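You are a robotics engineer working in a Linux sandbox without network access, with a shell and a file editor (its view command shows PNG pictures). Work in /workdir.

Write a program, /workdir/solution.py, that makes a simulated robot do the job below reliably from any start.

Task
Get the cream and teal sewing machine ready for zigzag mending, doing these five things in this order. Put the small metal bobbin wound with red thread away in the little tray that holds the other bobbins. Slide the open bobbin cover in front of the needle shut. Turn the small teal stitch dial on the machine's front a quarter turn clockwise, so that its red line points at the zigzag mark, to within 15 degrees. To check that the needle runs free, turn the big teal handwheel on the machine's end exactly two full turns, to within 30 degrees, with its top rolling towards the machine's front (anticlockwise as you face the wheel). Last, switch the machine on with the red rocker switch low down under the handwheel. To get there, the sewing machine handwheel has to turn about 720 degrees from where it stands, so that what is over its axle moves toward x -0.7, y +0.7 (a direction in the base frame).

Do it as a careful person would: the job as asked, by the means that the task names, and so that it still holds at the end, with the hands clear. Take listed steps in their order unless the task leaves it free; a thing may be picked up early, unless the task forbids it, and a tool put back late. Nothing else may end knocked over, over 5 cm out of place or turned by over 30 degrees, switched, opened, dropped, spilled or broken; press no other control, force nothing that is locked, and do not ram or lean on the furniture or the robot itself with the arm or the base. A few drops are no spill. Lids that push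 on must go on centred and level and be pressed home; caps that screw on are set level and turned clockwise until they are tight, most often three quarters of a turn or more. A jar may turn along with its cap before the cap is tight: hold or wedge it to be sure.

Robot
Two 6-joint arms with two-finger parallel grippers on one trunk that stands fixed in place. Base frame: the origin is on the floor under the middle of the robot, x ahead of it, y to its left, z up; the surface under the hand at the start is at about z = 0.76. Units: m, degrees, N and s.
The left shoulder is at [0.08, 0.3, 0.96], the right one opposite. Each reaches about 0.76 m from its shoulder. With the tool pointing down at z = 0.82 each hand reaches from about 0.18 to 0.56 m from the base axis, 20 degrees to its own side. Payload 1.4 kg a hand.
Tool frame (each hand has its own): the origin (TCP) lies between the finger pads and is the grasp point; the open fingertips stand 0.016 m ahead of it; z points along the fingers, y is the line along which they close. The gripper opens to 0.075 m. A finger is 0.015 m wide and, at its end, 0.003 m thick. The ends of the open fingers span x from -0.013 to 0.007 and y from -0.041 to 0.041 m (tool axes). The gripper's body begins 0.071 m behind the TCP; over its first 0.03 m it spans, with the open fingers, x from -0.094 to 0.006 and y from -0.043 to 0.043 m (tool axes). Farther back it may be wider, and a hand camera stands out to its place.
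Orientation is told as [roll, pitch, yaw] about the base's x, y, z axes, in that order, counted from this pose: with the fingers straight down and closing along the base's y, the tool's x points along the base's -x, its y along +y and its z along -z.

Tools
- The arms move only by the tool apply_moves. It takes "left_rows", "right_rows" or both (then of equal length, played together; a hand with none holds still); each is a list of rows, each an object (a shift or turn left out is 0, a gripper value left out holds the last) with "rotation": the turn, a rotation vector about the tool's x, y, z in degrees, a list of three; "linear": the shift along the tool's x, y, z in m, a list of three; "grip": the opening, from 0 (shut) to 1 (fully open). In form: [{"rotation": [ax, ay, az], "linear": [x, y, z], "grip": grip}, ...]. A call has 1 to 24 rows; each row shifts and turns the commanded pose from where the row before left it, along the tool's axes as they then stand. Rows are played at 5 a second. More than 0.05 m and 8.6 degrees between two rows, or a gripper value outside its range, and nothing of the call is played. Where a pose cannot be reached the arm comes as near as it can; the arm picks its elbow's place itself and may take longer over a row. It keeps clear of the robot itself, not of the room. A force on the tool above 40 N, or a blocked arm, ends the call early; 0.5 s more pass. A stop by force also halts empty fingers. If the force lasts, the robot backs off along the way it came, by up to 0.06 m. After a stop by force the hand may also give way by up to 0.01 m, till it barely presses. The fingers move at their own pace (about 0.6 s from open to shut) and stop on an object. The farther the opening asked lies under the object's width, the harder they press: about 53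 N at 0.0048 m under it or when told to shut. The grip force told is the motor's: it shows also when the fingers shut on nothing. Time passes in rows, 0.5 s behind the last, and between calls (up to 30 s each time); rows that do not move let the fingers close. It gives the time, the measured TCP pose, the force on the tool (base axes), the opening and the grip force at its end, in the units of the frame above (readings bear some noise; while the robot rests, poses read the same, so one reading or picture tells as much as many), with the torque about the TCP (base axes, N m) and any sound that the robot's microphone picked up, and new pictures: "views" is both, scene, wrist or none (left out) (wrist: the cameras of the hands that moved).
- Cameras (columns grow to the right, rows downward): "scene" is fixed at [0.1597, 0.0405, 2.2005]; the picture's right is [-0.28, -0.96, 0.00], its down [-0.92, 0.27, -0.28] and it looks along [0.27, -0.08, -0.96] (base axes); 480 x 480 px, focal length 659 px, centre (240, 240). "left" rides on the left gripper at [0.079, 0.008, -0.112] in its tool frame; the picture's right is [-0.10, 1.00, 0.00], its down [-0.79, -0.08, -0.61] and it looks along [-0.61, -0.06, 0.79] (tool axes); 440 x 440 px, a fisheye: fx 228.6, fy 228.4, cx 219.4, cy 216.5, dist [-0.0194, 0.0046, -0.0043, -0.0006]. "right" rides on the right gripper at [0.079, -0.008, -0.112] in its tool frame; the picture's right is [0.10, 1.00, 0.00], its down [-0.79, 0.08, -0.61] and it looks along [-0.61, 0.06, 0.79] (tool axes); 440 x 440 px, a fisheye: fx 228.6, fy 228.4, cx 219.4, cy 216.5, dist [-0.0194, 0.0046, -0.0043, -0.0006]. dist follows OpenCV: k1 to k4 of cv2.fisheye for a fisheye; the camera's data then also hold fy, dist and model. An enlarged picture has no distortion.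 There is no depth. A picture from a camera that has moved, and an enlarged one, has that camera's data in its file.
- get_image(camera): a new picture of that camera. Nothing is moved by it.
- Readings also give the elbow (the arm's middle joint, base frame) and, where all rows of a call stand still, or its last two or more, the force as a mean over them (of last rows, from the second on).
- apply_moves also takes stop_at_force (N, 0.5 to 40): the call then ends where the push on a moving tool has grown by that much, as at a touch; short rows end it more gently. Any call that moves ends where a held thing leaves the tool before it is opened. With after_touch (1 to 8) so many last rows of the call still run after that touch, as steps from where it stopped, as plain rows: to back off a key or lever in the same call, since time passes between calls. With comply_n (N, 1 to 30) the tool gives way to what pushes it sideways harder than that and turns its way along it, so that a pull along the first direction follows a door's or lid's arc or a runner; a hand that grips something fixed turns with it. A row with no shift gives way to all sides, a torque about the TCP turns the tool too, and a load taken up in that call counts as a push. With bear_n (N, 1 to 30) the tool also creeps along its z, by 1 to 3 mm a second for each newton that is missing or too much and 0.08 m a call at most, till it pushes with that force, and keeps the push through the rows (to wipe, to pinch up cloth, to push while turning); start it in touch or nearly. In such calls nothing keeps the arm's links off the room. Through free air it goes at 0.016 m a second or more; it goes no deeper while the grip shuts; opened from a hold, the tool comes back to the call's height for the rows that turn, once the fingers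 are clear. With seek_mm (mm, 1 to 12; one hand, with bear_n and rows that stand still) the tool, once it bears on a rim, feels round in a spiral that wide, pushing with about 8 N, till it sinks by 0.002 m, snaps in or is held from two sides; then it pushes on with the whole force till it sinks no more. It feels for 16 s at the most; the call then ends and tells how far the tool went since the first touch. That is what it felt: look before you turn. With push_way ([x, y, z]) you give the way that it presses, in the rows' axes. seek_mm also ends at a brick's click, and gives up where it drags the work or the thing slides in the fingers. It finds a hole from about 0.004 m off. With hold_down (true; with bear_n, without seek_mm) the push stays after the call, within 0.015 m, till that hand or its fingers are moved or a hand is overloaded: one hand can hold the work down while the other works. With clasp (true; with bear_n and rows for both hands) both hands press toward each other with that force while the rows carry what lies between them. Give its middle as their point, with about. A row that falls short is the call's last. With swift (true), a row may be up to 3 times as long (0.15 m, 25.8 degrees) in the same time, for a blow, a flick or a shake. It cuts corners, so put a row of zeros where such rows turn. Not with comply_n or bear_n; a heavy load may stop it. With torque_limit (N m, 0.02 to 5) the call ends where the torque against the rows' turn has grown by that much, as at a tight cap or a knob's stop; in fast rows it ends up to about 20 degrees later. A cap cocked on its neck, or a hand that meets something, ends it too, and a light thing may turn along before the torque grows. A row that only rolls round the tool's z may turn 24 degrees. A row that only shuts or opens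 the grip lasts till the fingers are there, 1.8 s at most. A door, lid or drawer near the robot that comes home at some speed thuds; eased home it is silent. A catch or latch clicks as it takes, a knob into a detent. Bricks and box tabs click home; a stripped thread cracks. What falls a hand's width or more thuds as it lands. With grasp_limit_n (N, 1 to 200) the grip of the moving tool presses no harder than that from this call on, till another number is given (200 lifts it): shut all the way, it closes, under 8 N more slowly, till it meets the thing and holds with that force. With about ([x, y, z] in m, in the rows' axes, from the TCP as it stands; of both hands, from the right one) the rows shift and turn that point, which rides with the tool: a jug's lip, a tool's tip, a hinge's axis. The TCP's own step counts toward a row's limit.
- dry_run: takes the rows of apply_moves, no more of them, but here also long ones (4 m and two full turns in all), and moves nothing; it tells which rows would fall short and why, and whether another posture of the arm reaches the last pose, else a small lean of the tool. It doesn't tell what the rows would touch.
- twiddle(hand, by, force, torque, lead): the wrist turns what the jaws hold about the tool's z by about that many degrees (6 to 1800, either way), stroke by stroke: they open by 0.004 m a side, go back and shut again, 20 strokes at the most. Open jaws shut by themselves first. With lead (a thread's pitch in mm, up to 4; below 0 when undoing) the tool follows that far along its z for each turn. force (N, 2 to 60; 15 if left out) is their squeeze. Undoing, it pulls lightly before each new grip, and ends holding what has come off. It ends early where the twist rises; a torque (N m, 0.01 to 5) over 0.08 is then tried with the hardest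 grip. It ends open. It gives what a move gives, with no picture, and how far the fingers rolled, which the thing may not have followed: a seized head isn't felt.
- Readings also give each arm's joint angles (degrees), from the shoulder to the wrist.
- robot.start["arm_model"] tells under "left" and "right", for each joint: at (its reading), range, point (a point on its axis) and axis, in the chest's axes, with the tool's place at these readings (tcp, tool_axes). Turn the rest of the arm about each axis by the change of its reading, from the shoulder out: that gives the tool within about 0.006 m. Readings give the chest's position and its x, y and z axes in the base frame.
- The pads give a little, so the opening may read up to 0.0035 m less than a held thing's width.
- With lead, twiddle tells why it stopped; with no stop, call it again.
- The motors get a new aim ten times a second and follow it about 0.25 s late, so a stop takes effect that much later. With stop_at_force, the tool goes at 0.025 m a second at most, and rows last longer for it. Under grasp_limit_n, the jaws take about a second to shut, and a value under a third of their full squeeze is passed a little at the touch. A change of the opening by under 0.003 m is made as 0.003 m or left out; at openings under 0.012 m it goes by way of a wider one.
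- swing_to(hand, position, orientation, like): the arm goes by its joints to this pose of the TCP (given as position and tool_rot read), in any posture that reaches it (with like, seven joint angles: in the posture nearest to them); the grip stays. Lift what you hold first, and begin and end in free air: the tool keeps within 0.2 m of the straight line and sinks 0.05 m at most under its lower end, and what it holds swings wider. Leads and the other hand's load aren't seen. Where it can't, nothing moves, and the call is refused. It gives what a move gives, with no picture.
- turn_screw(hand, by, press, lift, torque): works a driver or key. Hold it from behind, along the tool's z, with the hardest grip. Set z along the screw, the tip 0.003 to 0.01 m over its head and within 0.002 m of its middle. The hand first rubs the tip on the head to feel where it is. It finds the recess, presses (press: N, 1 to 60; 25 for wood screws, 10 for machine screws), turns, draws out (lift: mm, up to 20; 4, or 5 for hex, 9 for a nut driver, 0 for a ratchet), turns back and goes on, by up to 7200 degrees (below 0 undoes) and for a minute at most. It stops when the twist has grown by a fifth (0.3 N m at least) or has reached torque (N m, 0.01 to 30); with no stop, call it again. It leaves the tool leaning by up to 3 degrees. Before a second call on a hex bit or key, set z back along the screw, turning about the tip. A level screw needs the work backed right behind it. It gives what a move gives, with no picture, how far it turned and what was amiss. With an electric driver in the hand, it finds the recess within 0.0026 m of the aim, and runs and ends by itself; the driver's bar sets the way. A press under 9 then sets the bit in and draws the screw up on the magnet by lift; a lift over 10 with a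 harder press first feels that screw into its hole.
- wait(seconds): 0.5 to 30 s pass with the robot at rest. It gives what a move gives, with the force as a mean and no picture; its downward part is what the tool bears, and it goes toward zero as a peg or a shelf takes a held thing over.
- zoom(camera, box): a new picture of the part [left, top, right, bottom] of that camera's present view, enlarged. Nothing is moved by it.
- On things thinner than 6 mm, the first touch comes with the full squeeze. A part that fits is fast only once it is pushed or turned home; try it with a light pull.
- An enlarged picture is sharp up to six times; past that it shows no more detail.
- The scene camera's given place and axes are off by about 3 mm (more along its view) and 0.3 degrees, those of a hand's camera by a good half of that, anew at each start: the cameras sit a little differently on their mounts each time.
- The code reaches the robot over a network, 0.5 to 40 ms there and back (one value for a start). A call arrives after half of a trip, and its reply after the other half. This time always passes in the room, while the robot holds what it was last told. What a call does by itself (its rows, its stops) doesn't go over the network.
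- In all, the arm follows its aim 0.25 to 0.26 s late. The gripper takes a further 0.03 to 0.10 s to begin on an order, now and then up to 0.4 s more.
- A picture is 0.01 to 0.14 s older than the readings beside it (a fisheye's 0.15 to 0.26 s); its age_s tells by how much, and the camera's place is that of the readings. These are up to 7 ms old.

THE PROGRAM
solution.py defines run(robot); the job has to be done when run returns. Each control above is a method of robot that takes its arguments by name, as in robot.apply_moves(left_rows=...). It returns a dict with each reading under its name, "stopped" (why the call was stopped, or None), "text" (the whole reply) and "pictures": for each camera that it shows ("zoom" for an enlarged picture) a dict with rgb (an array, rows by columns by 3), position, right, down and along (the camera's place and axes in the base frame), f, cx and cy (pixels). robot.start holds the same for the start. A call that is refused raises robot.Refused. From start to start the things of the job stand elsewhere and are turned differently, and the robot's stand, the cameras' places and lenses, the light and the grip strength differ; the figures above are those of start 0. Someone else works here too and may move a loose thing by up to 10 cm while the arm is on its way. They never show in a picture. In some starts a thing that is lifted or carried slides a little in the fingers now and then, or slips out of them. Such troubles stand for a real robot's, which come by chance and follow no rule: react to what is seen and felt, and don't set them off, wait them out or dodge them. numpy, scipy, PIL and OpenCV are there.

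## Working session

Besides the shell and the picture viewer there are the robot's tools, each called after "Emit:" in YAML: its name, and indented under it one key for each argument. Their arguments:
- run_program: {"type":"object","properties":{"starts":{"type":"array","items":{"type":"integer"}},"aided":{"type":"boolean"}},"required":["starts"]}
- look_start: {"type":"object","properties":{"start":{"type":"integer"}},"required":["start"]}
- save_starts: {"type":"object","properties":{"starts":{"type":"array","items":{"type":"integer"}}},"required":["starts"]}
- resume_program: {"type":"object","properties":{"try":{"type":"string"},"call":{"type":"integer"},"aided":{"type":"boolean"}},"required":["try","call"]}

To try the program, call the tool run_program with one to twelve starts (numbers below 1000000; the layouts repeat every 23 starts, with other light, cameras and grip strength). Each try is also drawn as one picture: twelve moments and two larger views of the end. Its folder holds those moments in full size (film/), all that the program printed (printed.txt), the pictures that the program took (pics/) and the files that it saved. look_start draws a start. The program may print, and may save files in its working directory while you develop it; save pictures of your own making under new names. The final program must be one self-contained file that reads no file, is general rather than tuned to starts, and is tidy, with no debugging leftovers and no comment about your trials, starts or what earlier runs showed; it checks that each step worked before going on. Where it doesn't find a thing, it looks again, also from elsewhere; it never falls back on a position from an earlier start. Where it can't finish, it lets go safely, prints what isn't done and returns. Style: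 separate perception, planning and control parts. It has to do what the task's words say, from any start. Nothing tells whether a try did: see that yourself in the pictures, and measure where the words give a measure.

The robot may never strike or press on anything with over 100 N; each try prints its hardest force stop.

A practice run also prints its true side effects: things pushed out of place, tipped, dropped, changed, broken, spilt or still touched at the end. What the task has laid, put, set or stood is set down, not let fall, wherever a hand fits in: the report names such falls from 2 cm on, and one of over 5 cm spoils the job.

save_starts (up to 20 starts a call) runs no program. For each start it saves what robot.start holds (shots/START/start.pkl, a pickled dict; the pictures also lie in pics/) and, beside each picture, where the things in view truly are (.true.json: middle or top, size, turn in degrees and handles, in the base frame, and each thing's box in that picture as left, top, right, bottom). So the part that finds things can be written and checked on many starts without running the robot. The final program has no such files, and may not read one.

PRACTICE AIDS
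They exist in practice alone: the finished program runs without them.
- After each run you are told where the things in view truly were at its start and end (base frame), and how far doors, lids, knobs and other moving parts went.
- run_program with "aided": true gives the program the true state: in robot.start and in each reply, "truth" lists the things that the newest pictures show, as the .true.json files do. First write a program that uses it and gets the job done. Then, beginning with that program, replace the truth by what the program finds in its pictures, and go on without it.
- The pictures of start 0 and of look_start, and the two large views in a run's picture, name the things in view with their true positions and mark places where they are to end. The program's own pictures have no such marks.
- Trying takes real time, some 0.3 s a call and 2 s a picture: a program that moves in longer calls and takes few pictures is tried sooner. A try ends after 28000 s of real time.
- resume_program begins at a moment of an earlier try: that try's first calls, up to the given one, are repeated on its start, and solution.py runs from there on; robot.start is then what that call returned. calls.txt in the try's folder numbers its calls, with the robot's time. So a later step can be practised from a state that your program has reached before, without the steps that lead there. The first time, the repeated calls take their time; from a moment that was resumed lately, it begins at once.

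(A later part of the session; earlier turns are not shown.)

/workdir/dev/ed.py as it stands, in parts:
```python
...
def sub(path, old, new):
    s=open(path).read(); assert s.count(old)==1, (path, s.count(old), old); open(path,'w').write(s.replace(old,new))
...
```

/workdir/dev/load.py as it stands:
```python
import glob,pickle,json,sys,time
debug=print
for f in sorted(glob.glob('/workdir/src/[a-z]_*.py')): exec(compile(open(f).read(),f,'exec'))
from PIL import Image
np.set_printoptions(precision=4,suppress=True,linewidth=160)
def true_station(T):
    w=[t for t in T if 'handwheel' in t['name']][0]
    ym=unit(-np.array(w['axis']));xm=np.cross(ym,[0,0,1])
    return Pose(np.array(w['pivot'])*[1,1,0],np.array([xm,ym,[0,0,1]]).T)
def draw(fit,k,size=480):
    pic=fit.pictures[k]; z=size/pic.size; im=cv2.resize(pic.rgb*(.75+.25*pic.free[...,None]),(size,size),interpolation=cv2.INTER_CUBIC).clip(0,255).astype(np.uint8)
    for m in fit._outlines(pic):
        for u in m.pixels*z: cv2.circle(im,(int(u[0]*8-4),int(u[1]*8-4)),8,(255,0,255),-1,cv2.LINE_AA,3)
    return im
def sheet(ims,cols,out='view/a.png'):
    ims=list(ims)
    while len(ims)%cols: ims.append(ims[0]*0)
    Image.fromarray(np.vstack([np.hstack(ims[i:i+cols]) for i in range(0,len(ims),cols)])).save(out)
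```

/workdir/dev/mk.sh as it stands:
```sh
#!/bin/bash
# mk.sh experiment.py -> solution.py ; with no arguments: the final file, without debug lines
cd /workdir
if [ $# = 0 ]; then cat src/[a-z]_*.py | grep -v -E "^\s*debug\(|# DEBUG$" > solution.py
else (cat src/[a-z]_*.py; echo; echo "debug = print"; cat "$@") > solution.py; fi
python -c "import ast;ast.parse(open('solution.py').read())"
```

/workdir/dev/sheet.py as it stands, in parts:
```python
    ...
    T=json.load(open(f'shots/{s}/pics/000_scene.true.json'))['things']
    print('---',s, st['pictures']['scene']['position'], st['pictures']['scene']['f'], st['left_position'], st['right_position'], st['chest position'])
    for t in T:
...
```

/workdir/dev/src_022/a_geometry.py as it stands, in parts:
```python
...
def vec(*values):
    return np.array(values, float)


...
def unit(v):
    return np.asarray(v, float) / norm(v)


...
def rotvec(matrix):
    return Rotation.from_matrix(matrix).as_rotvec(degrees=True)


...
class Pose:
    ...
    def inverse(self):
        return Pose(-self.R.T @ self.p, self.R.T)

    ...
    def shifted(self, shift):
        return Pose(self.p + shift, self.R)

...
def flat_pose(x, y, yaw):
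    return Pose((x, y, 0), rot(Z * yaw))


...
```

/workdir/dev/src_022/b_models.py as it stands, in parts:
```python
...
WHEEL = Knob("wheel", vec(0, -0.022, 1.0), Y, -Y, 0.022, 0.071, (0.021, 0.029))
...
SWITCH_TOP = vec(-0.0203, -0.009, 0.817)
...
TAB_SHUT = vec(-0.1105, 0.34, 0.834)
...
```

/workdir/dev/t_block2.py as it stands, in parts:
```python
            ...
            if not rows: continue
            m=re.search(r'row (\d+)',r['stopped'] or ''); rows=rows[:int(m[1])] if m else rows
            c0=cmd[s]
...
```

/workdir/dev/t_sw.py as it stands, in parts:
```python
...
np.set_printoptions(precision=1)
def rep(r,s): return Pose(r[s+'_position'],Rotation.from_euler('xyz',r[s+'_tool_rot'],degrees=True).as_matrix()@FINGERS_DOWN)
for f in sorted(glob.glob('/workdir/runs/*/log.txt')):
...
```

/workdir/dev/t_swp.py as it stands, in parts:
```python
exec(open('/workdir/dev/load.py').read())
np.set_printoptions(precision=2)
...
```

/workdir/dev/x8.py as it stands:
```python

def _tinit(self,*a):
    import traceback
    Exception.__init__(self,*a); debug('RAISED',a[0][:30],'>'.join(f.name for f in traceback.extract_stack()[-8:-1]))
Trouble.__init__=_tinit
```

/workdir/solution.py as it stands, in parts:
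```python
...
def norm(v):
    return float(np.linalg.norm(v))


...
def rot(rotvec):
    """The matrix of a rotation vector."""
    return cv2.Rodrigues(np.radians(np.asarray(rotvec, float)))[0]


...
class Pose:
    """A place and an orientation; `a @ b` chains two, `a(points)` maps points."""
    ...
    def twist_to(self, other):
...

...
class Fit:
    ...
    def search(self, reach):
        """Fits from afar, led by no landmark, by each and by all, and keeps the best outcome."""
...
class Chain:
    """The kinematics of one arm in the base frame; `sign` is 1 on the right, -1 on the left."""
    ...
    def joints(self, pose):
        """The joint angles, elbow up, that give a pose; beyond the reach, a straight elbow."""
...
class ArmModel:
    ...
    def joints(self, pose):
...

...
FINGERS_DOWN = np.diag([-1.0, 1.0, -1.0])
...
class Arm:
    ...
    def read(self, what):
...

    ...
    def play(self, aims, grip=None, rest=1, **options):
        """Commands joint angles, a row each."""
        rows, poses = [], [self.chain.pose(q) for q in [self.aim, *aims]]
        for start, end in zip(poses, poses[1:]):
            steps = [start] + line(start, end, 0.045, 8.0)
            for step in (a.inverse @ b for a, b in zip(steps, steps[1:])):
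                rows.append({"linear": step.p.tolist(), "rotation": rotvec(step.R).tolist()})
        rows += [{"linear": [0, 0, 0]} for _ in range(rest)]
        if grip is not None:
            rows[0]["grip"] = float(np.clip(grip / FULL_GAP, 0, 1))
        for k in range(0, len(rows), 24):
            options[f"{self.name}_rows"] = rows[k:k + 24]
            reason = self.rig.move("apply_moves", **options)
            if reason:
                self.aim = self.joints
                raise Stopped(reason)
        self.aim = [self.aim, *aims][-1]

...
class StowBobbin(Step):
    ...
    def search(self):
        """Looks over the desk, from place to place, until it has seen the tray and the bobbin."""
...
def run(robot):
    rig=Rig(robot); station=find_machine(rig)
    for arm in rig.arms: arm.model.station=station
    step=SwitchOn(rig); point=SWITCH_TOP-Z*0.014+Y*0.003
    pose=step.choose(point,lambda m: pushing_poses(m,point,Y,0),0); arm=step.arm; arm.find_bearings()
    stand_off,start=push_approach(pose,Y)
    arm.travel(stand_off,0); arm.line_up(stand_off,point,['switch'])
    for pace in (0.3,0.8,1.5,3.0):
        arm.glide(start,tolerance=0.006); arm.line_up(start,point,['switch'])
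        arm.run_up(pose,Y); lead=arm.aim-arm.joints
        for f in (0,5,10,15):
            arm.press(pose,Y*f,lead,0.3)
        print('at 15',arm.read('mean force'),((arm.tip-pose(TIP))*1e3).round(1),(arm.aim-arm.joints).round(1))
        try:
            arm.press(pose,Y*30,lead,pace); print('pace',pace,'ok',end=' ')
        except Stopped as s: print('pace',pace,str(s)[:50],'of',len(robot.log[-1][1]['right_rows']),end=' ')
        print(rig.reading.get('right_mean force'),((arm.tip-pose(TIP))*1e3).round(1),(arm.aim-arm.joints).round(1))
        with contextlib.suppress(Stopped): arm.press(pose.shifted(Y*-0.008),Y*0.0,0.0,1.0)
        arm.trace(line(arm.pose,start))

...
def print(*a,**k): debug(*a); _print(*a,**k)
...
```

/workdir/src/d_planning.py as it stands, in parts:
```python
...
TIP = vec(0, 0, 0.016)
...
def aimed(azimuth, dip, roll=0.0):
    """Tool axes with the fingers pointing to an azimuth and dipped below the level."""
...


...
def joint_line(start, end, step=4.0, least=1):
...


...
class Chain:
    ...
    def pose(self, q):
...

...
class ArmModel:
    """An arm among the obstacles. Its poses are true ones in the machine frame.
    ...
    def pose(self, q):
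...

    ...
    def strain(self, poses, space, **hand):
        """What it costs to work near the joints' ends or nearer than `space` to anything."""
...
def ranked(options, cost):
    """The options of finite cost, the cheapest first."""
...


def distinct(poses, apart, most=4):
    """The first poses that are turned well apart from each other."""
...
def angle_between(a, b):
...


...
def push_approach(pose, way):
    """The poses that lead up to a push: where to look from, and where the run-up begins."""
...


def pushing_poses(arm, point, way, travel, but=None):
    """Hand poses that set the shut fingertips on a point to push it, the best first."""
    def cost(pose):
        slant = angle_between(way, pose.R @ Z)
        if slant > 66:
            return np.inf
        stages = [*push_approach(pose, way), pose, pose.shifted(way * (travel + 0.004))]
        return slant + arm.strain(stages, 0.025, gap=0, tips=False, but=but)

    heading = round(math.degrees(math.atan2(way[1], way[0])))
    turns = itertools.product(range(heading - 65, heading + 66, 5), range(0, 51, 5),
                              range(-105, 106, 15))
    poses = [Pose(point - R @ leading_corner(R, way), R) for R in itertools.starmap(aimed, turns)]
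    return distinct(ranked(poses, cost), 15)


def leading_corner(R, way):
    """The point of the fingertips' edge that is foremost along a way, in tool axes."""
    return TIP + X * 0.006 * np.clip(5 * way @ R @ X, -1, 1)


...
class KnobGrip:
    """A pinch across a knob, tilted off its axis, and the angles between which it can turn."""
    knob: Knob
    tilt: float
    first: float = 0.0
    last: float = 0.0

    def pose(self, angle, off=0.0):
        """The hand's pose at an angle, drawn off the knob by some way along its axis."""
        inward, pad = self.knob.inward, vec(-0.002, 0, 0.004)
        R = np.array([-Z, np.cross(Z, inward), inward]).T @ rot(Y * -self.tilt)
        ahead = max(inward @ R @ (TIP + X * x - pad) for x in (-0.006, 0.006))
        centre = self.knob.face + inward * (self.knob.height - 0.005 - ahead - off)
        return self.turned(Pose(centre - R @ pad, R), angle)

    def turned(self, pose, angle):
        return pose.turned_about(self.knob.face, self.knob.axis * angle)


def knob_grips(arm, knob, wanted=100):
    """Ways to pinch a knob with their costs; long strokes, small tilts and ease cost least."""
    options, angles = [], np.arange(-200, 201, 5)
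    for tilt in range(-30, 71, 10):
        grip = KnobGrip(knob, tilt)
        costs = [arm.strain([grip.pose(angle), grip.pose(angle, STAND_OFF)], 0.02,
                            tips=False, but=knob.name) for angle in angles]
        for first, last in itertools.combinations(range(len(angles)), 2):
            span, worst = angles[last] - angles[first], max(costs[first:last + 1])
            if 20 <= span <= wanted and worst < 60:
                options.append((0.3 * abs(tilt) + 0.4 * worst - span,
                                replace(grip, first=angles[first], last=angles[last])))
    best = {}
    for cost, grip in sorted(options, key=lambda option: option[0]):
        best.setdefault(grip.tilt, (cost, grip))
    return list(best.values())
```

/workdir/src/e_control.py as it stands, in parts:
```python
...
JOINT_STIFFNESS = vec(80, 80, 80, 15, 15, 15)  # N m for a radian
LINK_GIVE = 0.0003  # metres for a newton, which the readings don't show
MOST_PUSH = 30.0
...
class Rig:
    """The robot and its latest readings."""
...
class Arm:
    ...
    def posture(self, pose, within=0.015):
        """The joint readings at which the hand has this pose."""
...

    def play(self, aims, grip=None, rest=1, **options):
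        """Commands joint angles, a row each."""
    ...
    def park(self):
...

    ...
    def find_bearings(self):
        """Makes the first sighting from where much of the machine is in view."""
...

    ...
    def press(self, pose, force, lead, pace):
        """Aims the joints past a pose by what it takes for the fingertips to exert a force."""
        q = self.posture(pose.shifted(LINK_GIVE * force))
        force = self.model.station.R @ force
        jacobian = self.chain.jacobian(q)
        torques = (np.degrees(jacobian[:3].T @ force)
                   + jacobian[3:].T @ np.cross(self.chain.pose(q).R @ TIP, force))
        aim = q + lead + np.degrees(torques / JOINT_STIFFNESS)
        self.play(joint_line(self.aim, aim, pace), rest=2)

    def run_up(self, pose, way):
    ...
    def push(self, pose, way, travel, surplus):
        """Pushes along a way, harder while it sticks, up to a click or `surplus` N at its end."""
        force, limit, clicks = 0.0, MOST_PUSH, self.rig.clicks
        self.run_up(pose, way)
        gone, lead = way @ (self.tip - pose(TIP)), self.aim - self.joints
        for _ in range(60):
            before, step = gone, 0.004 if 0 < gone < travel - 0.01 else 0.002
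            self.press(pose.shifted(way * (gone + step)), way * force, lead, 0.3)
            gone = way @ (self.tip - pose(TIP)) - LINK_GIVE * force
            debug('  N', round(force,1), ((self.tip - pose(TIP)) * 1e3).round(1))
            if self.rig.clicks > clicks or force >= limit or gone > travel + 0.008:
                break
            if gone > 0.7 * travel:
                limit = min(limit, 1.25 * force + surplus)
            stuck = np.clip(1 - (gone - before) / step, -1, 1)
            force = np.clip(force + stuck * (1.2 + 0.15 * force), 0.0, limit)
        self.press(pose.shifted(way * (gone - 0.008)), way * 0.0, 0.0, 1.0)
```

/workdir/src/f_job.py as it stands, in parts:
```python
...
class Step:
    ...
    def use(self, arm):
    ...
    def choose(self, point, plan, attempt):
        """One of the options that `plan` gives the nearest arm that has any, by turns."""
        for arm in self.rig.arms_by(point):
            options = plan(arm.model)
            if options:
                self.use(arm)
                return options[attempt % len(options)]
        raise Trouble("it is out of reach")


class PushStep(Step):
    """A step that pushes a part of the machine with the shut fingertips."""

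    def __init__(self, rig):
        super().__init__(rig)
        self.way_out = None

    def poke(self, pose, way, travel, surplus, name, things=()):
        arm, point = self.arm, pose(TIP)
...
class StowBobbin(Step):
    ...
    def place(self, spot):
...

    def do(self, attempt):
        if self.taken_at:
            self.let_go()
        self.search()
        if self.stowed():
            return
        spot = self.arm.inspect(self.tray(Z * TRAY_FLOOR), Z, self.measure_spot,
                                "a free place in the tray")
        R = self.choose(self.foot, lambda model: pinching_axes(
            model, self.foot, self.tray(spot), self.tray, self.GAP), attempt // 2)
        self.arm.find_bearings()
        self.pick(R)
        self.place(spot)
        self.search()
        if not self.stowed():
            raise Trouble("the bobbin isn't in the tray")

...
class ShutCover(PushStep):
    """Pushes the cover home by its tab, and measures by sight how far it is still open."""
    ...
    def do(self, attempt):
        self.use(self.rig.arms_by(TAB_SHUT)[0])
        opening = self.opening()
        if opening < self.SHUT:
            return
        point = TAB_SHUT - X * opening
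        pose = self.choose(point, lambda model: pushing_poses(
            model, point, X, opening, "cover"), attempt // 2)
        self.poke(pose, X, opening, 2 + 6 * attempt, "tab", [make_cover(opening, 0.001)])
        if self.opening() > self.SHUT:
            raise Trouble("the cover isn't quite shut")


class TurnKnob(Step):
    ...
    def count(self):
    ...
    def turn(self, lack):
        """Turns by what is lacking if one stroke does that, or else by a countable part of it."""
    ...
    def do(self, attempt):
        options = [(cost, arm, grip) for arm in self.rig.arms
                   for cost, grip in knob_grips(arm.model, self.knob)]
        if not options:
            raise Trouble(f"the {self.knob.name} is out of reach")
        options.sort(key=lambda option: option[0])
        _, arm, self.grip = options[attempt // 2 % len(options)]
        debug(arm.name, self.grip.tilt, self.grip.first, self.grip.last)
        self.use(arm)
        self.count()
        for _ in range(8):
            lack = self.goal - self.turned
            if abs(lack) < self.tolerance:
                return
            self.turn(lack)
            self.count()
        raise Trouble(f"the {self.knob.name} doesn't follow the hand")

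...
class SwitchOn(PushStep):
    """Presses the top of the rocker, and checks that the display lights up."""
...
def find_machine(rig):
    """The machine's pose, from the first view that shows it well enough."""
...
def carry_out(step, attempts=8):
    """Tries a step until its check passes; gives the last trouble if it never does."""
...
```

```bash
cd /workdir && cp solution.py /tmp/exp.py; cp dev/final_023.py solution.py; python - <<'EOF'
exec(open('/workdir/dev/load.py').read())
import re
np.set_printoptions(precision=1)
def rep(r,s): return Pose(r[s+'_position'],Rotation.from_euler('xyz',r[s+'_tool_rot'],degrees=True).as_matrix()@FINGERS_DOWN)
log=pickle.load(open('runs/028_start2322/rec.pkl','rb')); s='right'; cmd=rep(log[0][2],s); ch=Chain(1)
for c,(n,k,r) in enumerate(log):
    if n!='apply_moves' or not k.get('right_rows'): continue
    rows=k['right_rows']; m=re.search(r'row (\d+)',r['stopped'] or ''); rows=rows[:int(m[1])] if m else rows
    for w in rows: cmd=cmd@Pose(w.get('linear',(0,0,0)),rot(w.get('rotation',(0,0,0))))
    src=prev if m else r
    t=rep(src,s).twist_to(cmd); dq=ch.joints(cmd)-np.delete(src['right_joint angles'],2)
    if c>25: print(c,len(rows),len(k['right_rows']),round(norm(t[:3])*1e3),round(norm(t[3:]),1),dq,np.array(r['right_position'])*1e3,r['right_wrist_force'],r['right_wrist_torque'],'STOP' if m else '')
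    if m: cmd=rep(r,s)
    prev=r
print([l for l in log[56][2]['text'].split('\n') if not l.startswith(('left','chest'))])
EOF
```

```text
26 4 4 7 0.3 [ 0.1  0.8  0.  -0.6  0.  -0. ] [ 690.1 -112.9  826.9] [2.2, -0.4, 2.6] [-0.01, 0.1, 0.03] 
27 5 5 8 0.4 [ 0.2  0.8  0.2 -1.  -0.1  0.2] [ 690.3 -112.6  826.5] [-0.2, -1.3, 1.3] [0.02, 0.13, 0.03] 
28 11 11 35 5.0 [ 2.3  0.7  0.  -1.2 -3.1  0.8] [ 690.7 -109.1  826.4] [1.6, -5.0, 1.9] [0.0, 0.13, 0.09] 
29 11 11 67 10.0 [ 4.3  0.6 -0.4 -1.2 -6.2  1.6] [ 690.6 -105.3  826.1] [-3.9, -10.5, 1.3] [0.04, -0.07, 0.05] 
30 11 11 99 14.7 [ 6.4  0.5 -0.6 -1.7 -9.   2.4] [ 690.1 -102.   826.6] [-4.7, -15.8, 2.6] [0.06, -0.02, -0.03] 
31 19 24 173 25.0 [ 11.6   0.5  -1.2  -2.9 -14.5   4. ] [ 691.  -109.3  822.2] [-11.6, -4.9, 1.5] [-0.09, -0.09, -0.09] STOP
32 8 8 6 1.6 [-0.1 -0.2  0.6 -0.1  1.4 -0.6] [ 689.4 -113.3  828.5] [-3.1, -1.7, 0.6] [-0.11, 0.02, -0.05] 
33 3 3 16 3.6 [-0.7 -1.2  1.3  1.   2.9 -1.4] [ 689.  -118.7  830.6] [9.4, 1.5, -2.2] [-0.01, 0.12, -0.03] 
34 3 3 14 3.9 [-0.4 -1.3  1.2  1.4  3.3 -1.3] [ 687.9 -120.3  829. ] [3.2, 0.5, -1.5] [0.0, 0.03, -0.04] 
35 4 4 17 4.2 [-0.5 -2.1  1.8  1.4  3.5 -1.6] [ 686.8 -126.4  822.6] [5.5, 1.1, -2.8] [0.08, 0.0, 0.02] 
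36 4 4 17 4.1 [-0.5 -2.2  1.5  1.4  3.5 -1.5] [ 685.3 -128.3  824.8] [5.7, 1.6, -2.4] [0.01, 0.03, -0.03] 
37 4 4 17 3.8 [-0.5 -1.8  0.7  1.5  3.3 -0.9] [ 693.  -127.3  839.9] [3.9, 1.1, -1.9] [-0.05, 0.0, 0.02] 
38 5 5 21 4.4 [-0.5 -0.1  1.1  1.7  3.3 -1.4] [ 687.8 -128.3  824. ] [-1.5, 0.0, 1.6] [0.01, 0.03, -0.03] 
42 2 2 12 3.2 [-0.4 -1.   0.8  1.   2.8 -1.1] [ 689.2 -125.6  829.2] [2.0, 0.0, 0.2] [-0.06, 0.07, -0.03] 
43 4 4 17 4.3 [-0.6 -1.5  1.4  1.5  3.4 -1.5] [ 689.4 -128.1  827.5] [3.5, 1.0, -1.2] [0.07, 0.01, 0.03] 
44 4 4 18 4.2 [-0.7 -1.9  1.1  1.7  3.5 -1.6] [ 685.6 -130.5  821.5] [1.2, -0.1, -2.1] [0.05, -0.02, -0.03] 
45 4 4 17 3.8 [-0.6 -2.   1.4  1.1  3.2 -1.4] [ 695.3 -132.3  837.4] [-1.5, 0.2, -0.9] [0.07, 0.0, -0.05] 
46 4 4 13 3.4 [-0.1 -2.2  1.4  1.1  3.2 -0.8] [ 689.2 -127.5  827.9] [7.2, 1.1, -2.1] [-0.08, 0.02, 0.02] 
47 2 2 11 2.9 [-0.2  0.3 -0.3  1.5  2.6 -0.9] [ 689.1 -113.6  830.4] [-6.8, -2.6, 1.9] [-0.03, 0.02, 0.02] 
48 6 6 15 3.9 [ 0.  -0.1  0.7  1.2  3.5 -1. ] [ 692.5 -113.   828.8] [-6.1, -2.6, 1.3] [0.06, -0.05, 0.02] 
49 4 4 14 3.9 [-0.2 -0.4  1.2  0.9  3.5 -1. ] [ 690.8 -112.6  824. ] [3.9, -0.1, 0.3] [0.0, 0.04, 0.01] 
50 4 4 16 4.0 [-0.3 -0.8  1.7  0.7  3.4 -1.2] [ 690.9 -113.2  823.8] [2.7, 0.8, 0.4] [-0.01, 0.03, 0.02] 
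51 4 4 15 3.7 [-0.5 -1.2  0.6  1.3  3.2 -1.2] [ 686.6 -115.7  815.3] [9.6, 1.6, -2.9] [-0.06, 0.05, 0.0] 
52 4 4 16 3.4 [-0.6 -1.5  0.8  1.3  2.9 -1.3] [ 690.9 -116.5  822.6] [-2.0, -0.7, -1.5] [0.01, -0.04, -0.02] 
53 3 3 15 3.4 [-0.4 -1.7  0.8  1.4  2.9 -1.1] [ 690.8 -115.7  823.4] [3.5, 0.9, -2.0] [-0.02, 0.0, -0.05] 
54 11 11 20 1.8 [ 1.5 -1.6  0.3  1.3  0.1 -0.5] [ 689.9 -109.6  824.9] [4.7, -2.8, -2.8] [-0.04, -0.06, -0.07] 
55 11 11 51 6.4 [ 3.5 -1.4 -0.3  1.  -3.2  0.5] [ 689.1 -106.2  825.9] [2.9, -8.5, -2.7] [-0.03, -0.1, -0.04] 
56 11 11 87 11.2 [ 6.  -1.4 -0.6  0.5 -5.8  1.3] [ 689.5 -110.2  821.4] [-0.3, -1.3, -0.7] [-0.08, 0.06, -0.03] STOP
['clock: 89.5', 'right_position: [0.6895, -0.1102, 0.8214]', 'right_tool_rot: [35.3, -56.3, -5.5]', 'right_wrist_force: [-0.3, -1.3, -0.7]', 'right_mean force: [6.59, -11.97, -2.56]', 'right_wrist_torque: [-0.08, 0.06, -0.03]', 'right_finger_gap: 0.0', 'right_finger_force: 41.5', 'right_joint angles: [10.9, 61.9, 0.0, 69.0, -11.8, 68.7, 9.7]', 'right_elbow: [0.3079, -0.252, 1.084]', "right joints allow a turn about the tool's z of: [100.0, -130.0]", 'stops so far: 2', 'stopped in row 11 (right hand): the arm was blocked (hand on something outside); the commanded pose is now the measured one']
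```

```bash
cd /workdir && cat dev/ed.py && cp -r src dev/src_023 && python - <<'EOF'
exec(open('dev/ed.py').read())
sub(D,'''def pushing_poses(arm, point, way, travel, but=None):
    """Hand poses that set the shut fingertips on a point to push it, the best first."""
    def cost(pose):
        slant = angle_between(way, pose.R @ Z)
        if slant > 66:
            return np.inf
        stages = [*push_approach(pose, way), pose, pose.shifted(way * (travel + 0.004))]
        return slant + arm.strain(stages, 0.025, gap=0, tips=False, but=but)

    heading = round(math.degrees(math.atan2(way[1], way[0])))
    turns = itertools.product(range(heading - 65, heading + 66, 5), range(0, 51, 5),
                              range(-105, 106, 15))
    poses = [Pose(point - R @ leading_corner(R, way), R) for R in itertools.starmap(aimed, turns)]
    return distinct(ranked(poses, cost), 15)


def leading_corner(R, way):
    """The point of the fingertips' edge that is foremost along a way, in tool axes."""
    return TIP + X * 0.006 * np.clip(5 * way @ R @ X, -1, 1)
''','''def touching(point, R, way):
    """The tool pose with the fingertips before a point, and their leading corner level with it.

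    Of two corners that are about equally far ahead, the lower one counts as leading.
    """
    corner = R @ X * 0.006 * np.clip(5 * (way - 0.3 * Z) @ R @ X, -1, 1)
    return Pose(point - R @ TIP - way * (way @ corner) - Z * corner[2], R)


def pushing_poses(arm, point, way, travel, but=None, leeway=0.0):
    """Poses for pushing at a point, or `leeway` beside it if that is easier; the best first."""
    def cost(pose):
        slant, aside = angle_between(way, pose.R @ Z), abs(across @ (pose(TIP) - point))
        if slant > 66:
            return np.inf
        stages = [*push_approach(pose, way), pose, pose.shifted(way * (travel + 0.004))]
        return slant + 500 * aside + arm.strain(stages, 0.025, gap=0, tips=False, but=but)

    heading, across = round(math.degrees(math.atan2(way[1], way[0]))), np.cross(Z, way)
    turns = itertools.product(range(heading - 65, heading + 66, 5), range(0, 51, 5),
                              range(-105, 106, 15))
    poses = [touching(point + across * shift, R, way) for R in itertools.starmap(aimed, turns)
             for shift in {-leeway, 0.0, leeway}]
    return distinct(ranked(poses, cost), 15)
''')
sub(E,"LINK_GIVE = 0.0003  # metres for a newton, which the readings don't show","LINK_GIVE = 0.1  # the links' give, which the readings don't show, as a share of the joints'")
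sub(E,'''        """Aims the joints past a pose by what it takes for the fingertips to exert a force."""
        q = self.posture(pose.shifted(LINK_GIVE * force))
        force = self.model.station.R @ force
''','''        """Aims the joints past a pose so that the fingertips exert a force; gives their place."""
        q, force = self.posture(pose), self.model.station.R @ force
''')
sub(E,'''        aim = q + lead + np.degrees(torques / JOINT_STIFFNESS)
        self.play(joint_line(self.aim, aim, pace), rest=2)
''','''        bend = np.degrees(torques / JOINT_STIFFNESS)
        self.play(joint_line(self.aim, q + lead + (1 + LINK_GIVE) * bend, pace), rest=2)
        return self.tip - self.model.pose(q + LINK_GIVE * bend)(TIP) + self.model.pose(q)(TIP)
''')
sub(E,'''            self.press(pose.shifted(way * (gone + step)), way * force, lead, 0.3)
            gone = way @ (self.tip - pose(TIP)) - LINK_GIVE * force
            debug('  N', round(force,1), ((self.tip - pose(TIP)) * 1e3).round(1))
''','''            target = pose.shifted(way * (gone + step))
            gone = way @ (self.press(target, way * force, lead, 0.3 + 0.025 * force) - pose(TIP))
            debug('  N', round(force,1), ((self.tip - pose(TIP)) * 1e3).round(1), round(gone * 1e3, 1), self.joints[2])
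''')
sub(E,"force + stuck * (1.2 + 0.15 * force)","force + stuck * (1.2 + 0.025 * force ** 2)")
sub(F,'''            model, point, X, opening, "cover"), attempt // 2)''','''            model, point, X, opening, "cover", leeway=0.011), attempt // 2)''')
sub(F,'''    def do(self, attempt):
        options = [(cost, arm, grip) for arm in self.rig.arms''','''    def choose_grip(self, attempt):
        options = [(cost, arm, grip) for arm in self.rig.arms''')
sub(F,'''        self.use(arm)
        self.count()
        for _ in range(8):
            lack = self.goal - self.turned
            if abs(lack) < self.tolerance:
                return
            self.turn(lack)
''','''        self.use(arm)

    def do(self, attempt):
        self.choose_grip(attempt)
        self.count()
        for _ in range(8):
            lack = self.goal - self.turned
            if abs(lack) < self.tolerance:
                return
            self.choose_grip(attempt)
            self.arm.find_bearings()
            self.turn(lack)
''')
EOF
cat > dev/t_reach.py <<'EOF'
"feasibility of each step against radial hand error"
exec(open('/workdir/dev/load.py').read())
np.set_printoptions(precision=1)
def model(sign,st,point,radial,turn=(0,0,0)):
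    arm=ArmModel(sign); arm.station=flat_pose(*st); d=point-arm.station.inverse(arm.chain.root); d[2]=0
    arm.error=np.r_[unit(d)*radial,turn]; return arm
def ang(R):
    d=R@Z; az=np.degrees(np.arctan2(d[1],d[0])); dip=np.degrees(np.arcsin(-d[2])); return round(az),round(dip),round(rotvec(aimed(az,dip).T@R)[2])
what=sys.argv[1]
if what=='cover':
  for st in [(0.651,-0.156,-45),(0.58,-0.226,-45),(0.77,-0.05,0),(0.62,0,0)]:
    for radial in ((0.01,0,-0.012,-0.018,-0.024,-0.03) if st[0]==0.651 else (0,)):
        arm=model(-1,st,TAB_SHUT,radial); t=time.time(); p=TAB_SHUT-X*0.042
        o=pushing_poses(arm,p,X,0.042,'cover',0.011)
        print(st,radial,'%.0fs'%(time.time()-t),[(ang(q.R),round((q(TIP)-p)[1]*1e3),round((q(TIP)-p)[2]*1e3),round(arm.joints(q.shifted(X*0.042))[2])) for q in o[:3]])
if what=='switch':
  for st in [(0.77,-0.05,0),(0.72,0,0),(0.651,-0.156,-45)]:
    for radial in ((0.01,0,-0.012,-0.018,-0.024,-0.03) if st[0]==0.77 else (0,)):
        arm=model(1,st,SWITCH_TOP,radial); o=pushing_poses(arm,SWITCH_TOP,Y,0)
        print(st,radial,[(ang(q.R),round(angle_between(q.R@Z,Y)),round((q(TIP)-SWITCH_TOP)[2]*1e3,1),round(arm.joints(q)[2])) for q in o[:3]])
if what=='wheel':
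  for st in [(0.77,-0.05,0),(0.72,0,0),(0.72,-0.1,0),(0.67,0.05,0)]:
    for radial in (0.01,0,-0.012,-0.018,-0.024,-0.03):
        arm=model(1,st,WHEEL.face,radial); t=time.time(); o=knob_grips(arm,WHEEL)
        print(st,radial,'%.0fs'%(time.time()-t),[(round(c),g.tilt,int(g.first),int(g.last)) for c,g in o[:4]])
EOF
(python dev/t_reach.py cover > /tmp/c.txt &  python dev/t_reach.py switch; python dev/t_reach.py wheel; wait; cat /tmp/c.txt) | sed 's/np.float64//g'
```

```text
B,C,D,E,F=['/workdir/src/'+n for n in('b_models.py','c_perception.py','d_planning.py','e_control.py','f_job.py')]; A='/workdir/src/a_geometry.py'
def sub(path, old, new):
    s=open(path).read(); assert s.count(old)==1, (path, s.count(old), old); open(path,'w').write(s.replace(old,new))
def span(path, first, last, new):
    s=open(path).read(); a=s.index(first); b=s.index(last,a) if last else len(s); open(path,'w').write(s[:a]+new+s[b:])
(0.77, -0.05, 0) 0.01 [((45, 20, 30), 48, (4.9), 36), ((35, 25, 15), 59, (5.3), 44), ((30, 30, 45), 64, (3.7), 37)]
(0.77, -0.05, 0) 0 [((40, 20, 30), 53, (4.9), 36), ((25, 10, 75), 65, (1.5), 60), ((30, 25, 15), 63, (5.3), 40)]
(0.77, -0.05, 0) -0.012 [((35, 20, 15), 57, (5.4), 34), ((25, 10, 75), 65, (1.5), 53), ((55, 25, -90), 42, (0.0), 40)]
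(0.77, -0.05, 0) -0.018 [((25, 10, 75), 65, (1.5), 48), ((55, 25, -90), 42, (0.0), 33), ((35, 20, 15), 57, (5.4), 24)]
(0.77, -0.05, 0) -0.024 [((25, 10, 75), 65, (1.5), 44)]
(0.77, -0.05, 0) -0.03 [((25, 10, 75), 65, (1.5), 38)]
(0.72, 0, 0) 0 [((45, 25, 30), 50, (4.7), 51), ((40, 30, 45), 56, (3.7), 47), ((35, 20, 15), 57, (5.4), 66)]
(0.651, -0.156, -45) 0 [((45, 25, 30), 50, (4.7), 107), ((55, 35, 45), 48, (3.5), 100), ((60, 50, 60), 56, (1.9), 81)]
(0.77, -0.05, 0) 0.01 0s [(-21, 70, -110, -60), (-19, -30, 75, 115), (-14, 60, -105, -65)]
(0.77, -0.05, 0) 0 0s [(-12, 70, -110, -65), (-3, -30, 80, 105), (0, 60, -100, -70)]
(0.77, -0.05, 0) -0.012 0s [(3, 70, -100, -75)]
(0.77, -0.05, 0) -0.018 0s [(13, 70, -95, -75)]
(0.77, -0.05, 0) -0.024 0s []
(0.77, -0.05, 0) -0.03 0s []
(0.72, 0, 0) 0.01 0s [(-59, -30, 55, 135), (-57, -20, 60, 130), (-49, 60, -125, -50), (-45, 50, -120, -50)]
(0.72, 0, 0) 0 0s [(-51, -30, 60, 130), (-46, -20, 65, 125), (-41, 60, -120, -55), (-40, 70, -120, -55)]
(0.72, 0, 0) -0.012 0s [(-40, -30, 65, 125), (-31, 70, -115, -55), (-31, 60, -115, -60), (-27, -20, 70, 115)]
(0.72, 0, 0) -0.018 0s [(-32, -30, 65, 120), (-27, 70, -115, -60), (-25, 60, -110, -60), (-16, -20, 75, 110)]
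(0.72, 0, 0) -0.024 0s [(-25, -30, 70, 115), (-21, 70, -110, -60), (-19, 60, -110, -65), (-1, 50, -100, -75)]
(0.72, 0, 0) -0.03 0s [(-17, -30, 75, 115), (-17, 70, -110, -65), (-11, 60, -105, -65)]
(0.72, -0.1, 0) 0.01 0s [(-60, -30, 50, 135), (-60, -20, 55, 130), (-55, 50, -125, -50), (-49, 60, -130, -55)]
(0.72, -0.1, 0) 0 0s [(-59, -30, 55, 130), (-52, -20, 60, 125), (-50, 60, -125, -50), (-47, 50, -120, -50)]
(0.72, -0.1, 0) -0.012 0s [(-52, -30, 60, 130), (-45, 60, -120, -50), (-43, 70, -125, -55), (-41, -20, 65, 120)]
(0.72, -0.1, 0) -0.018 0s [(-48, -30, 60, 125), (-44, 70, -125, -50), (-42, 60, -120, -55), (-34, -20, 70, 120)]
(0.72, -0.1, 0) -0.024 0s [(-42, -30, 65, 125), (-40, 70, -120, -55), (-36, 60, -120, -55), (-28, -20, 70, 115)]
(0.72, -0.1, 0) -0.03 0s [(-37, -30, 65, 120), (-37, 70, -120, -55), (-32, 60, -115, -60), (-20, -20, 75, 110)]
(0.67, 0.05, 0) 0.01 0s [(-78, -20, 40, 135), (-78, -30, 40, 140), (-77, -10, 35, 125), (-74, 40, -135, -40)]
(0.67, 0.05, 0) 0 0s [(-73, -20, 45, 135), (-72, -30, 45, 135), (-67, -10, 45, 125), (-64, 40, -130, -45)]
(0.67, 0.05, 0) -0.012 0s [(-67, -20, 50, 130), (-66, -30, 50, 135), (-58, -10, 50, 125), (-56, 50, -125, -45)]
(0.67, 0.05, 0) -0.018 0s [(-63, -30, 50, 135), (-62, -20, 50, 135), (-52, -10, 55, 125), (-52, 50, -125, -50)]
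(0.67, 0.05, 0) -0.024 0s [(-58, -30, 55, 130), (-58, -20, 55, 130), (-47, 60, -125, -50), (-47, 50, -120, -50)]
(0.67, 0.05, 0) -0.03 0s [(-54, -30, 55, 130), (-52, -20, 60, 125), (-42, 60, -120, -50), (-40, 50, -120, -55)]
(0.651, -0.156, -45) 0.01 4s [((5, 5, 75), 0, 0, 47), ((5, 10, 90), 0, 0, 48), ((20, 10, 75), 0, -2, 55)]
(0.651, -0.156, -45) 0 3s [((5, 5, 75), -11, 0, 44), ((10, 10, 90), 0, 0, 44), ((20, 10, 75), 0, -2, 48)]
(0.651, -0.156, -45) -0.012 3s [((15, 10, 90), -11, 0, 42), ((15, 5, 75), -11, -2, 42), ((20, 15, 60), -11, -3, 37)]
(0.651, -0.156, -45) -0.018 2s [((15, 10, 90), -11, 0, 36), ((20, 10, 75), -11, -2, 37), ((40, 5, -75), -11, 2, 37)]
(0.651, -0.156, -45) -0.024 2s [((20, 10, 90), -11, 0, 31), ((45, 10, -90), -11, 0, 33), ((45, 5, -75), -11, 2, 33)]
(0.651, -0.156, -45) -0.03 2s []
(0.58, -0.226, -45) 0 5s [((0, 5, 75), 0, 0, 72), ((0, 5, 90), 0, 0, 71), ((5, 5, -75), 0, 1, 51)]
(0.77, -0.05, 0) 0 8s [((5, 10, 75), 0, 0, 110), ((0, 15, 60), 0, 0, 111), ((0, 15, 90), 0, 0, 111)]
(0.62, 0, 0) 0 7s [((-5, 20, -60), 0, -1, 145), ((-10, 20, -45), 0, -3, 143), ((0, 25, -30), 0, -3, 144)]
```

```bash
cd /workdir && python - <<'EOF'
exec(open('dev/ed.py').read())
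sub(D,'''    """A pinch across a knob, tilted off its axis, and the angles between which it can turn."""
    knob: Knob
    tilt: float
''','''    """A pinch across a knob, and the angles between which it can turn.

    The fingers are tilted off the knob's axis, and their tips end `bite` beyond it.
    """
    knob: Knob
    tilt: float
    bite: float
''')
sub(D,"inward, pad = self.knob.inward, vec(-0.002, 0, 0.004)","inward, pad = self.knob.inward, TIP - (0.002, 0, self.bite)")
sub(D,'''    """Ways to pinch a knob with their costs; long strokes, small tilts and ease cost least."""
    options, angles = [], np.arange(-200, 201, 5)
    for tilt in range(-30, 71, 10):
        grip = KnobGrip(knob, tilt)
''','''    """Ways to pinch a knob with their costs; long strokes, a square, deep hold and ease cost least."""
    options, angles = [], np.arange(-200, 201, 5)
    for tilt, (bite, risk) in itertools.product(range(-30, 71, 10), ((0.012, 0), (0.005, 15))):
        grip = KnobGrip(knob, tilt, bite)
''')
sub(D,"options.append((0.3 * abs(tilt) + 0.4 * worst - span,","options.append((0.3 * abs(tilt) + risk + 0.4 * worst - span,")
sub(D,"best.setdefault(grip.tilt, (cost, grip))","best.setdefault((grip.tilt, grip.bite), (cost, grip))")
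sub(F,"debug(arm.name, self.grip.tilt,","debug(arm.name, self.grip.bite, self.grip.tilt,")
EOF
sed -i 's/(round(c),g.tilt,/(round(c),g.bite,g.tilt,/' dev/t_reach.py; python dev/t_reach.py wheel
```

```text
(0.77, -0.05, 0) 0.01 0s [(-21, 0.012, 70, -110, -60), (-19, 0.012, -30, 75, 115), (-14, 0.012, 60, -105, -65), (-12, 0.005, 70, -115, -60)]
(0.77, -0.05, 0) 0 0s [(-12, 0.012, 70, -110, -65), (-3, 0.005, 70, -110, -65), (-3, 0.012, -30, 80, 105), (0, 0.012, 60, -100, -70)]
(0.77, -0.05, 0) -0.012 0s [(3, 0.012, 70, -100, -75), (9, 0.005, 70, -105, -70), (27, 0.005, 60, -95, -75)]
(0.77, -0.05, 0) -0.018 0s [(13, 0.012, 70, -95, -75), (18, 0.005, 70, -100, -75)]
(0.77, -0.05, 0) -0.024 0s [(27, 0.005, 70, -100, -75)]
(0.77, -0.05, 0) -0.03 0s []
(0.72, 0, 0) 0.01 0s [(-59, 0.012, -30, 55, 135), (-57, 0.012, -20, 60, 130), (-49, 0.012, 60, -125, -50), (-46, 0.005, -30, 55, 135)]
(0.72, 0, 0) 0 0s [(-51, 0.012, -30, 60, 130), (-46, 0.012, -20, 65, 125), (-41, 0.012, 60, -120, -55), (-40, 0.012, 70, -120, -55)]
(0.72, 0, 0) -0.012 0s [(-40, 0.012, -30, 65, 125), (-31, 0.012, 70, -115, -55), (-31, 0.012, 60, -115, -60), (-27, 0.012, -20, 70, 115)]
(0.72, 0, 0) -0.018 0s [(-32, 0.012, -30, 65, 120), (-27, 0.012, 70, -115, -60), (-25, 0.012, 60, -110, -60), (-21, 0.005, -30, 65, 120)]
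(0.72, 0, 0) -0.024 0s [(-25, 0.012, -30, 70, 115), (-21, 0.012, 70, -110, -60), (-19, 0.012, 60, -110, -65), (-14, 0.005, -30, 70, 120)]
(0.72, 0, 0) -0.03 0s [(-17, 0.012, -30, 75, 115), (-17, 0.012, 70, -110, -65), (-11, 0.012, 60, -105, -65), (-6, 0.005, -30, 75, 115)]
(0.72, -0.1, 0) 0.01 0s [(-60, 0.012, -30, 50, 135), (-60, 0.012, -20, 55, 130), (-55, 0.012, 50, -125, -50), (-49, 0.012, 60, -130, -55)]
(0.72, -0.1, 0) 0 0s [(-59, 0.012, -30, 55, 130), (-52, 0.012, -20, 60, 125), (-50, 0.012, 60, -125, -50), (-47, 0.012, 50, -120, -50)]
(0.72, -0.1, 0) -0.012 0s [(-52, 0.012, -30, 60, 130), (-45, 0.012, 60, -120, -50), (-43, 0.012, 70, -125, -55), (-41, 0.012, -20, 65, 120)]
(0.72, -0.1, 0) -0.018 0s [(-48, 0.012, -30, 60, 125), (-44, 0.012, 70, -125, -50), (-42, 0.012, 60, -120, -55), (-34, 0.012, -20, 70, 120)]
(0.72, -0.1, 0) -0.024 0s [(-42, 0.012, -30, 65, 125), (-40, 0.012, 70, -120, -55), (-36, 0.012, 60, -120, -55), (-30, 0.005, -30, 60, 125)]
(0.72, -0.1, 0) -0.03 0s [(-37, 0.012, -30, 65, 120), (-37, 0.012, 70, -120, -55), (-32, 0.012, 60, -115, -60), (-25, 0.005, 70, -120, -55)]
(0.67, 0.05, 0) 0.01 0s [(-78, 0.012, -20, 40, 135), (-78, 0.012, -30, 40, 140), (-77, 0.012, -10, 35, 125), (-74, 0.012, 40, -135, -40)]
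(0.67, 0.05, 0) 0 0s [(-73, 0.012, -20, 45, 135), (-72, 0.012, -30, 45, 135), (-67, 0.012, -10, 45, 125), (-64, 0.012, 40, -130, -45)]
(0.67, 0.05, 0) -0.012 0s [(-67, 0.012, -20, 50, 130), (-66, 0.012, -30, 50, 135), (-58, 0.012, -10, 50, 125), (-56, 0.012, 50, -125, -45)]
(0.67, 0.05, 0) -0.018 0s [(-63, 0.012, -30, 50, 135), (-62, 0.012, -20, 50, 135), (-52, 0.012, -10, 55, 125), (-52, 0.012, 50, -125, -50)]
(0.67, 0.05, 0) -0.024 0s [(-58, 0.012, -30, 55, 130), (-58, 0.012, -20, 55, 130), (-47, 0.012, 60, -125, -50), (-47, 0.012, 50, -120, -50)]
(0.67, 0.05, 0) -0.03 0s [(-54, 0.012, -30, 55, 130), (-52, 0.012, -20, 60, 125), (-42, 0.012, 60, -120, -50), (-41, 0.005, -30, 55, 130)]
```

```bash
cd /workdir && cat dev/x8.py > dev/x10.py && cat >> dev/x10.py <<'EOF'
def run(robot):
    rig=Rig(robot); station=find_machine(rig)
    for arm in rig.arms: arm.model.station=station
    rig.arms[1].park(); rig.arms[0].find_bearings(); carry_out(ShutCover(rig))
    rig.arms[0].park(); rig.arms[1].find_bearings(); carry_out(SwitchOn(rig))
    for arm in rig.arms: arm.park()
EOF
dev/mk.sh dev/x10.py dev/x_rec.py
```

```text
(no output)
```

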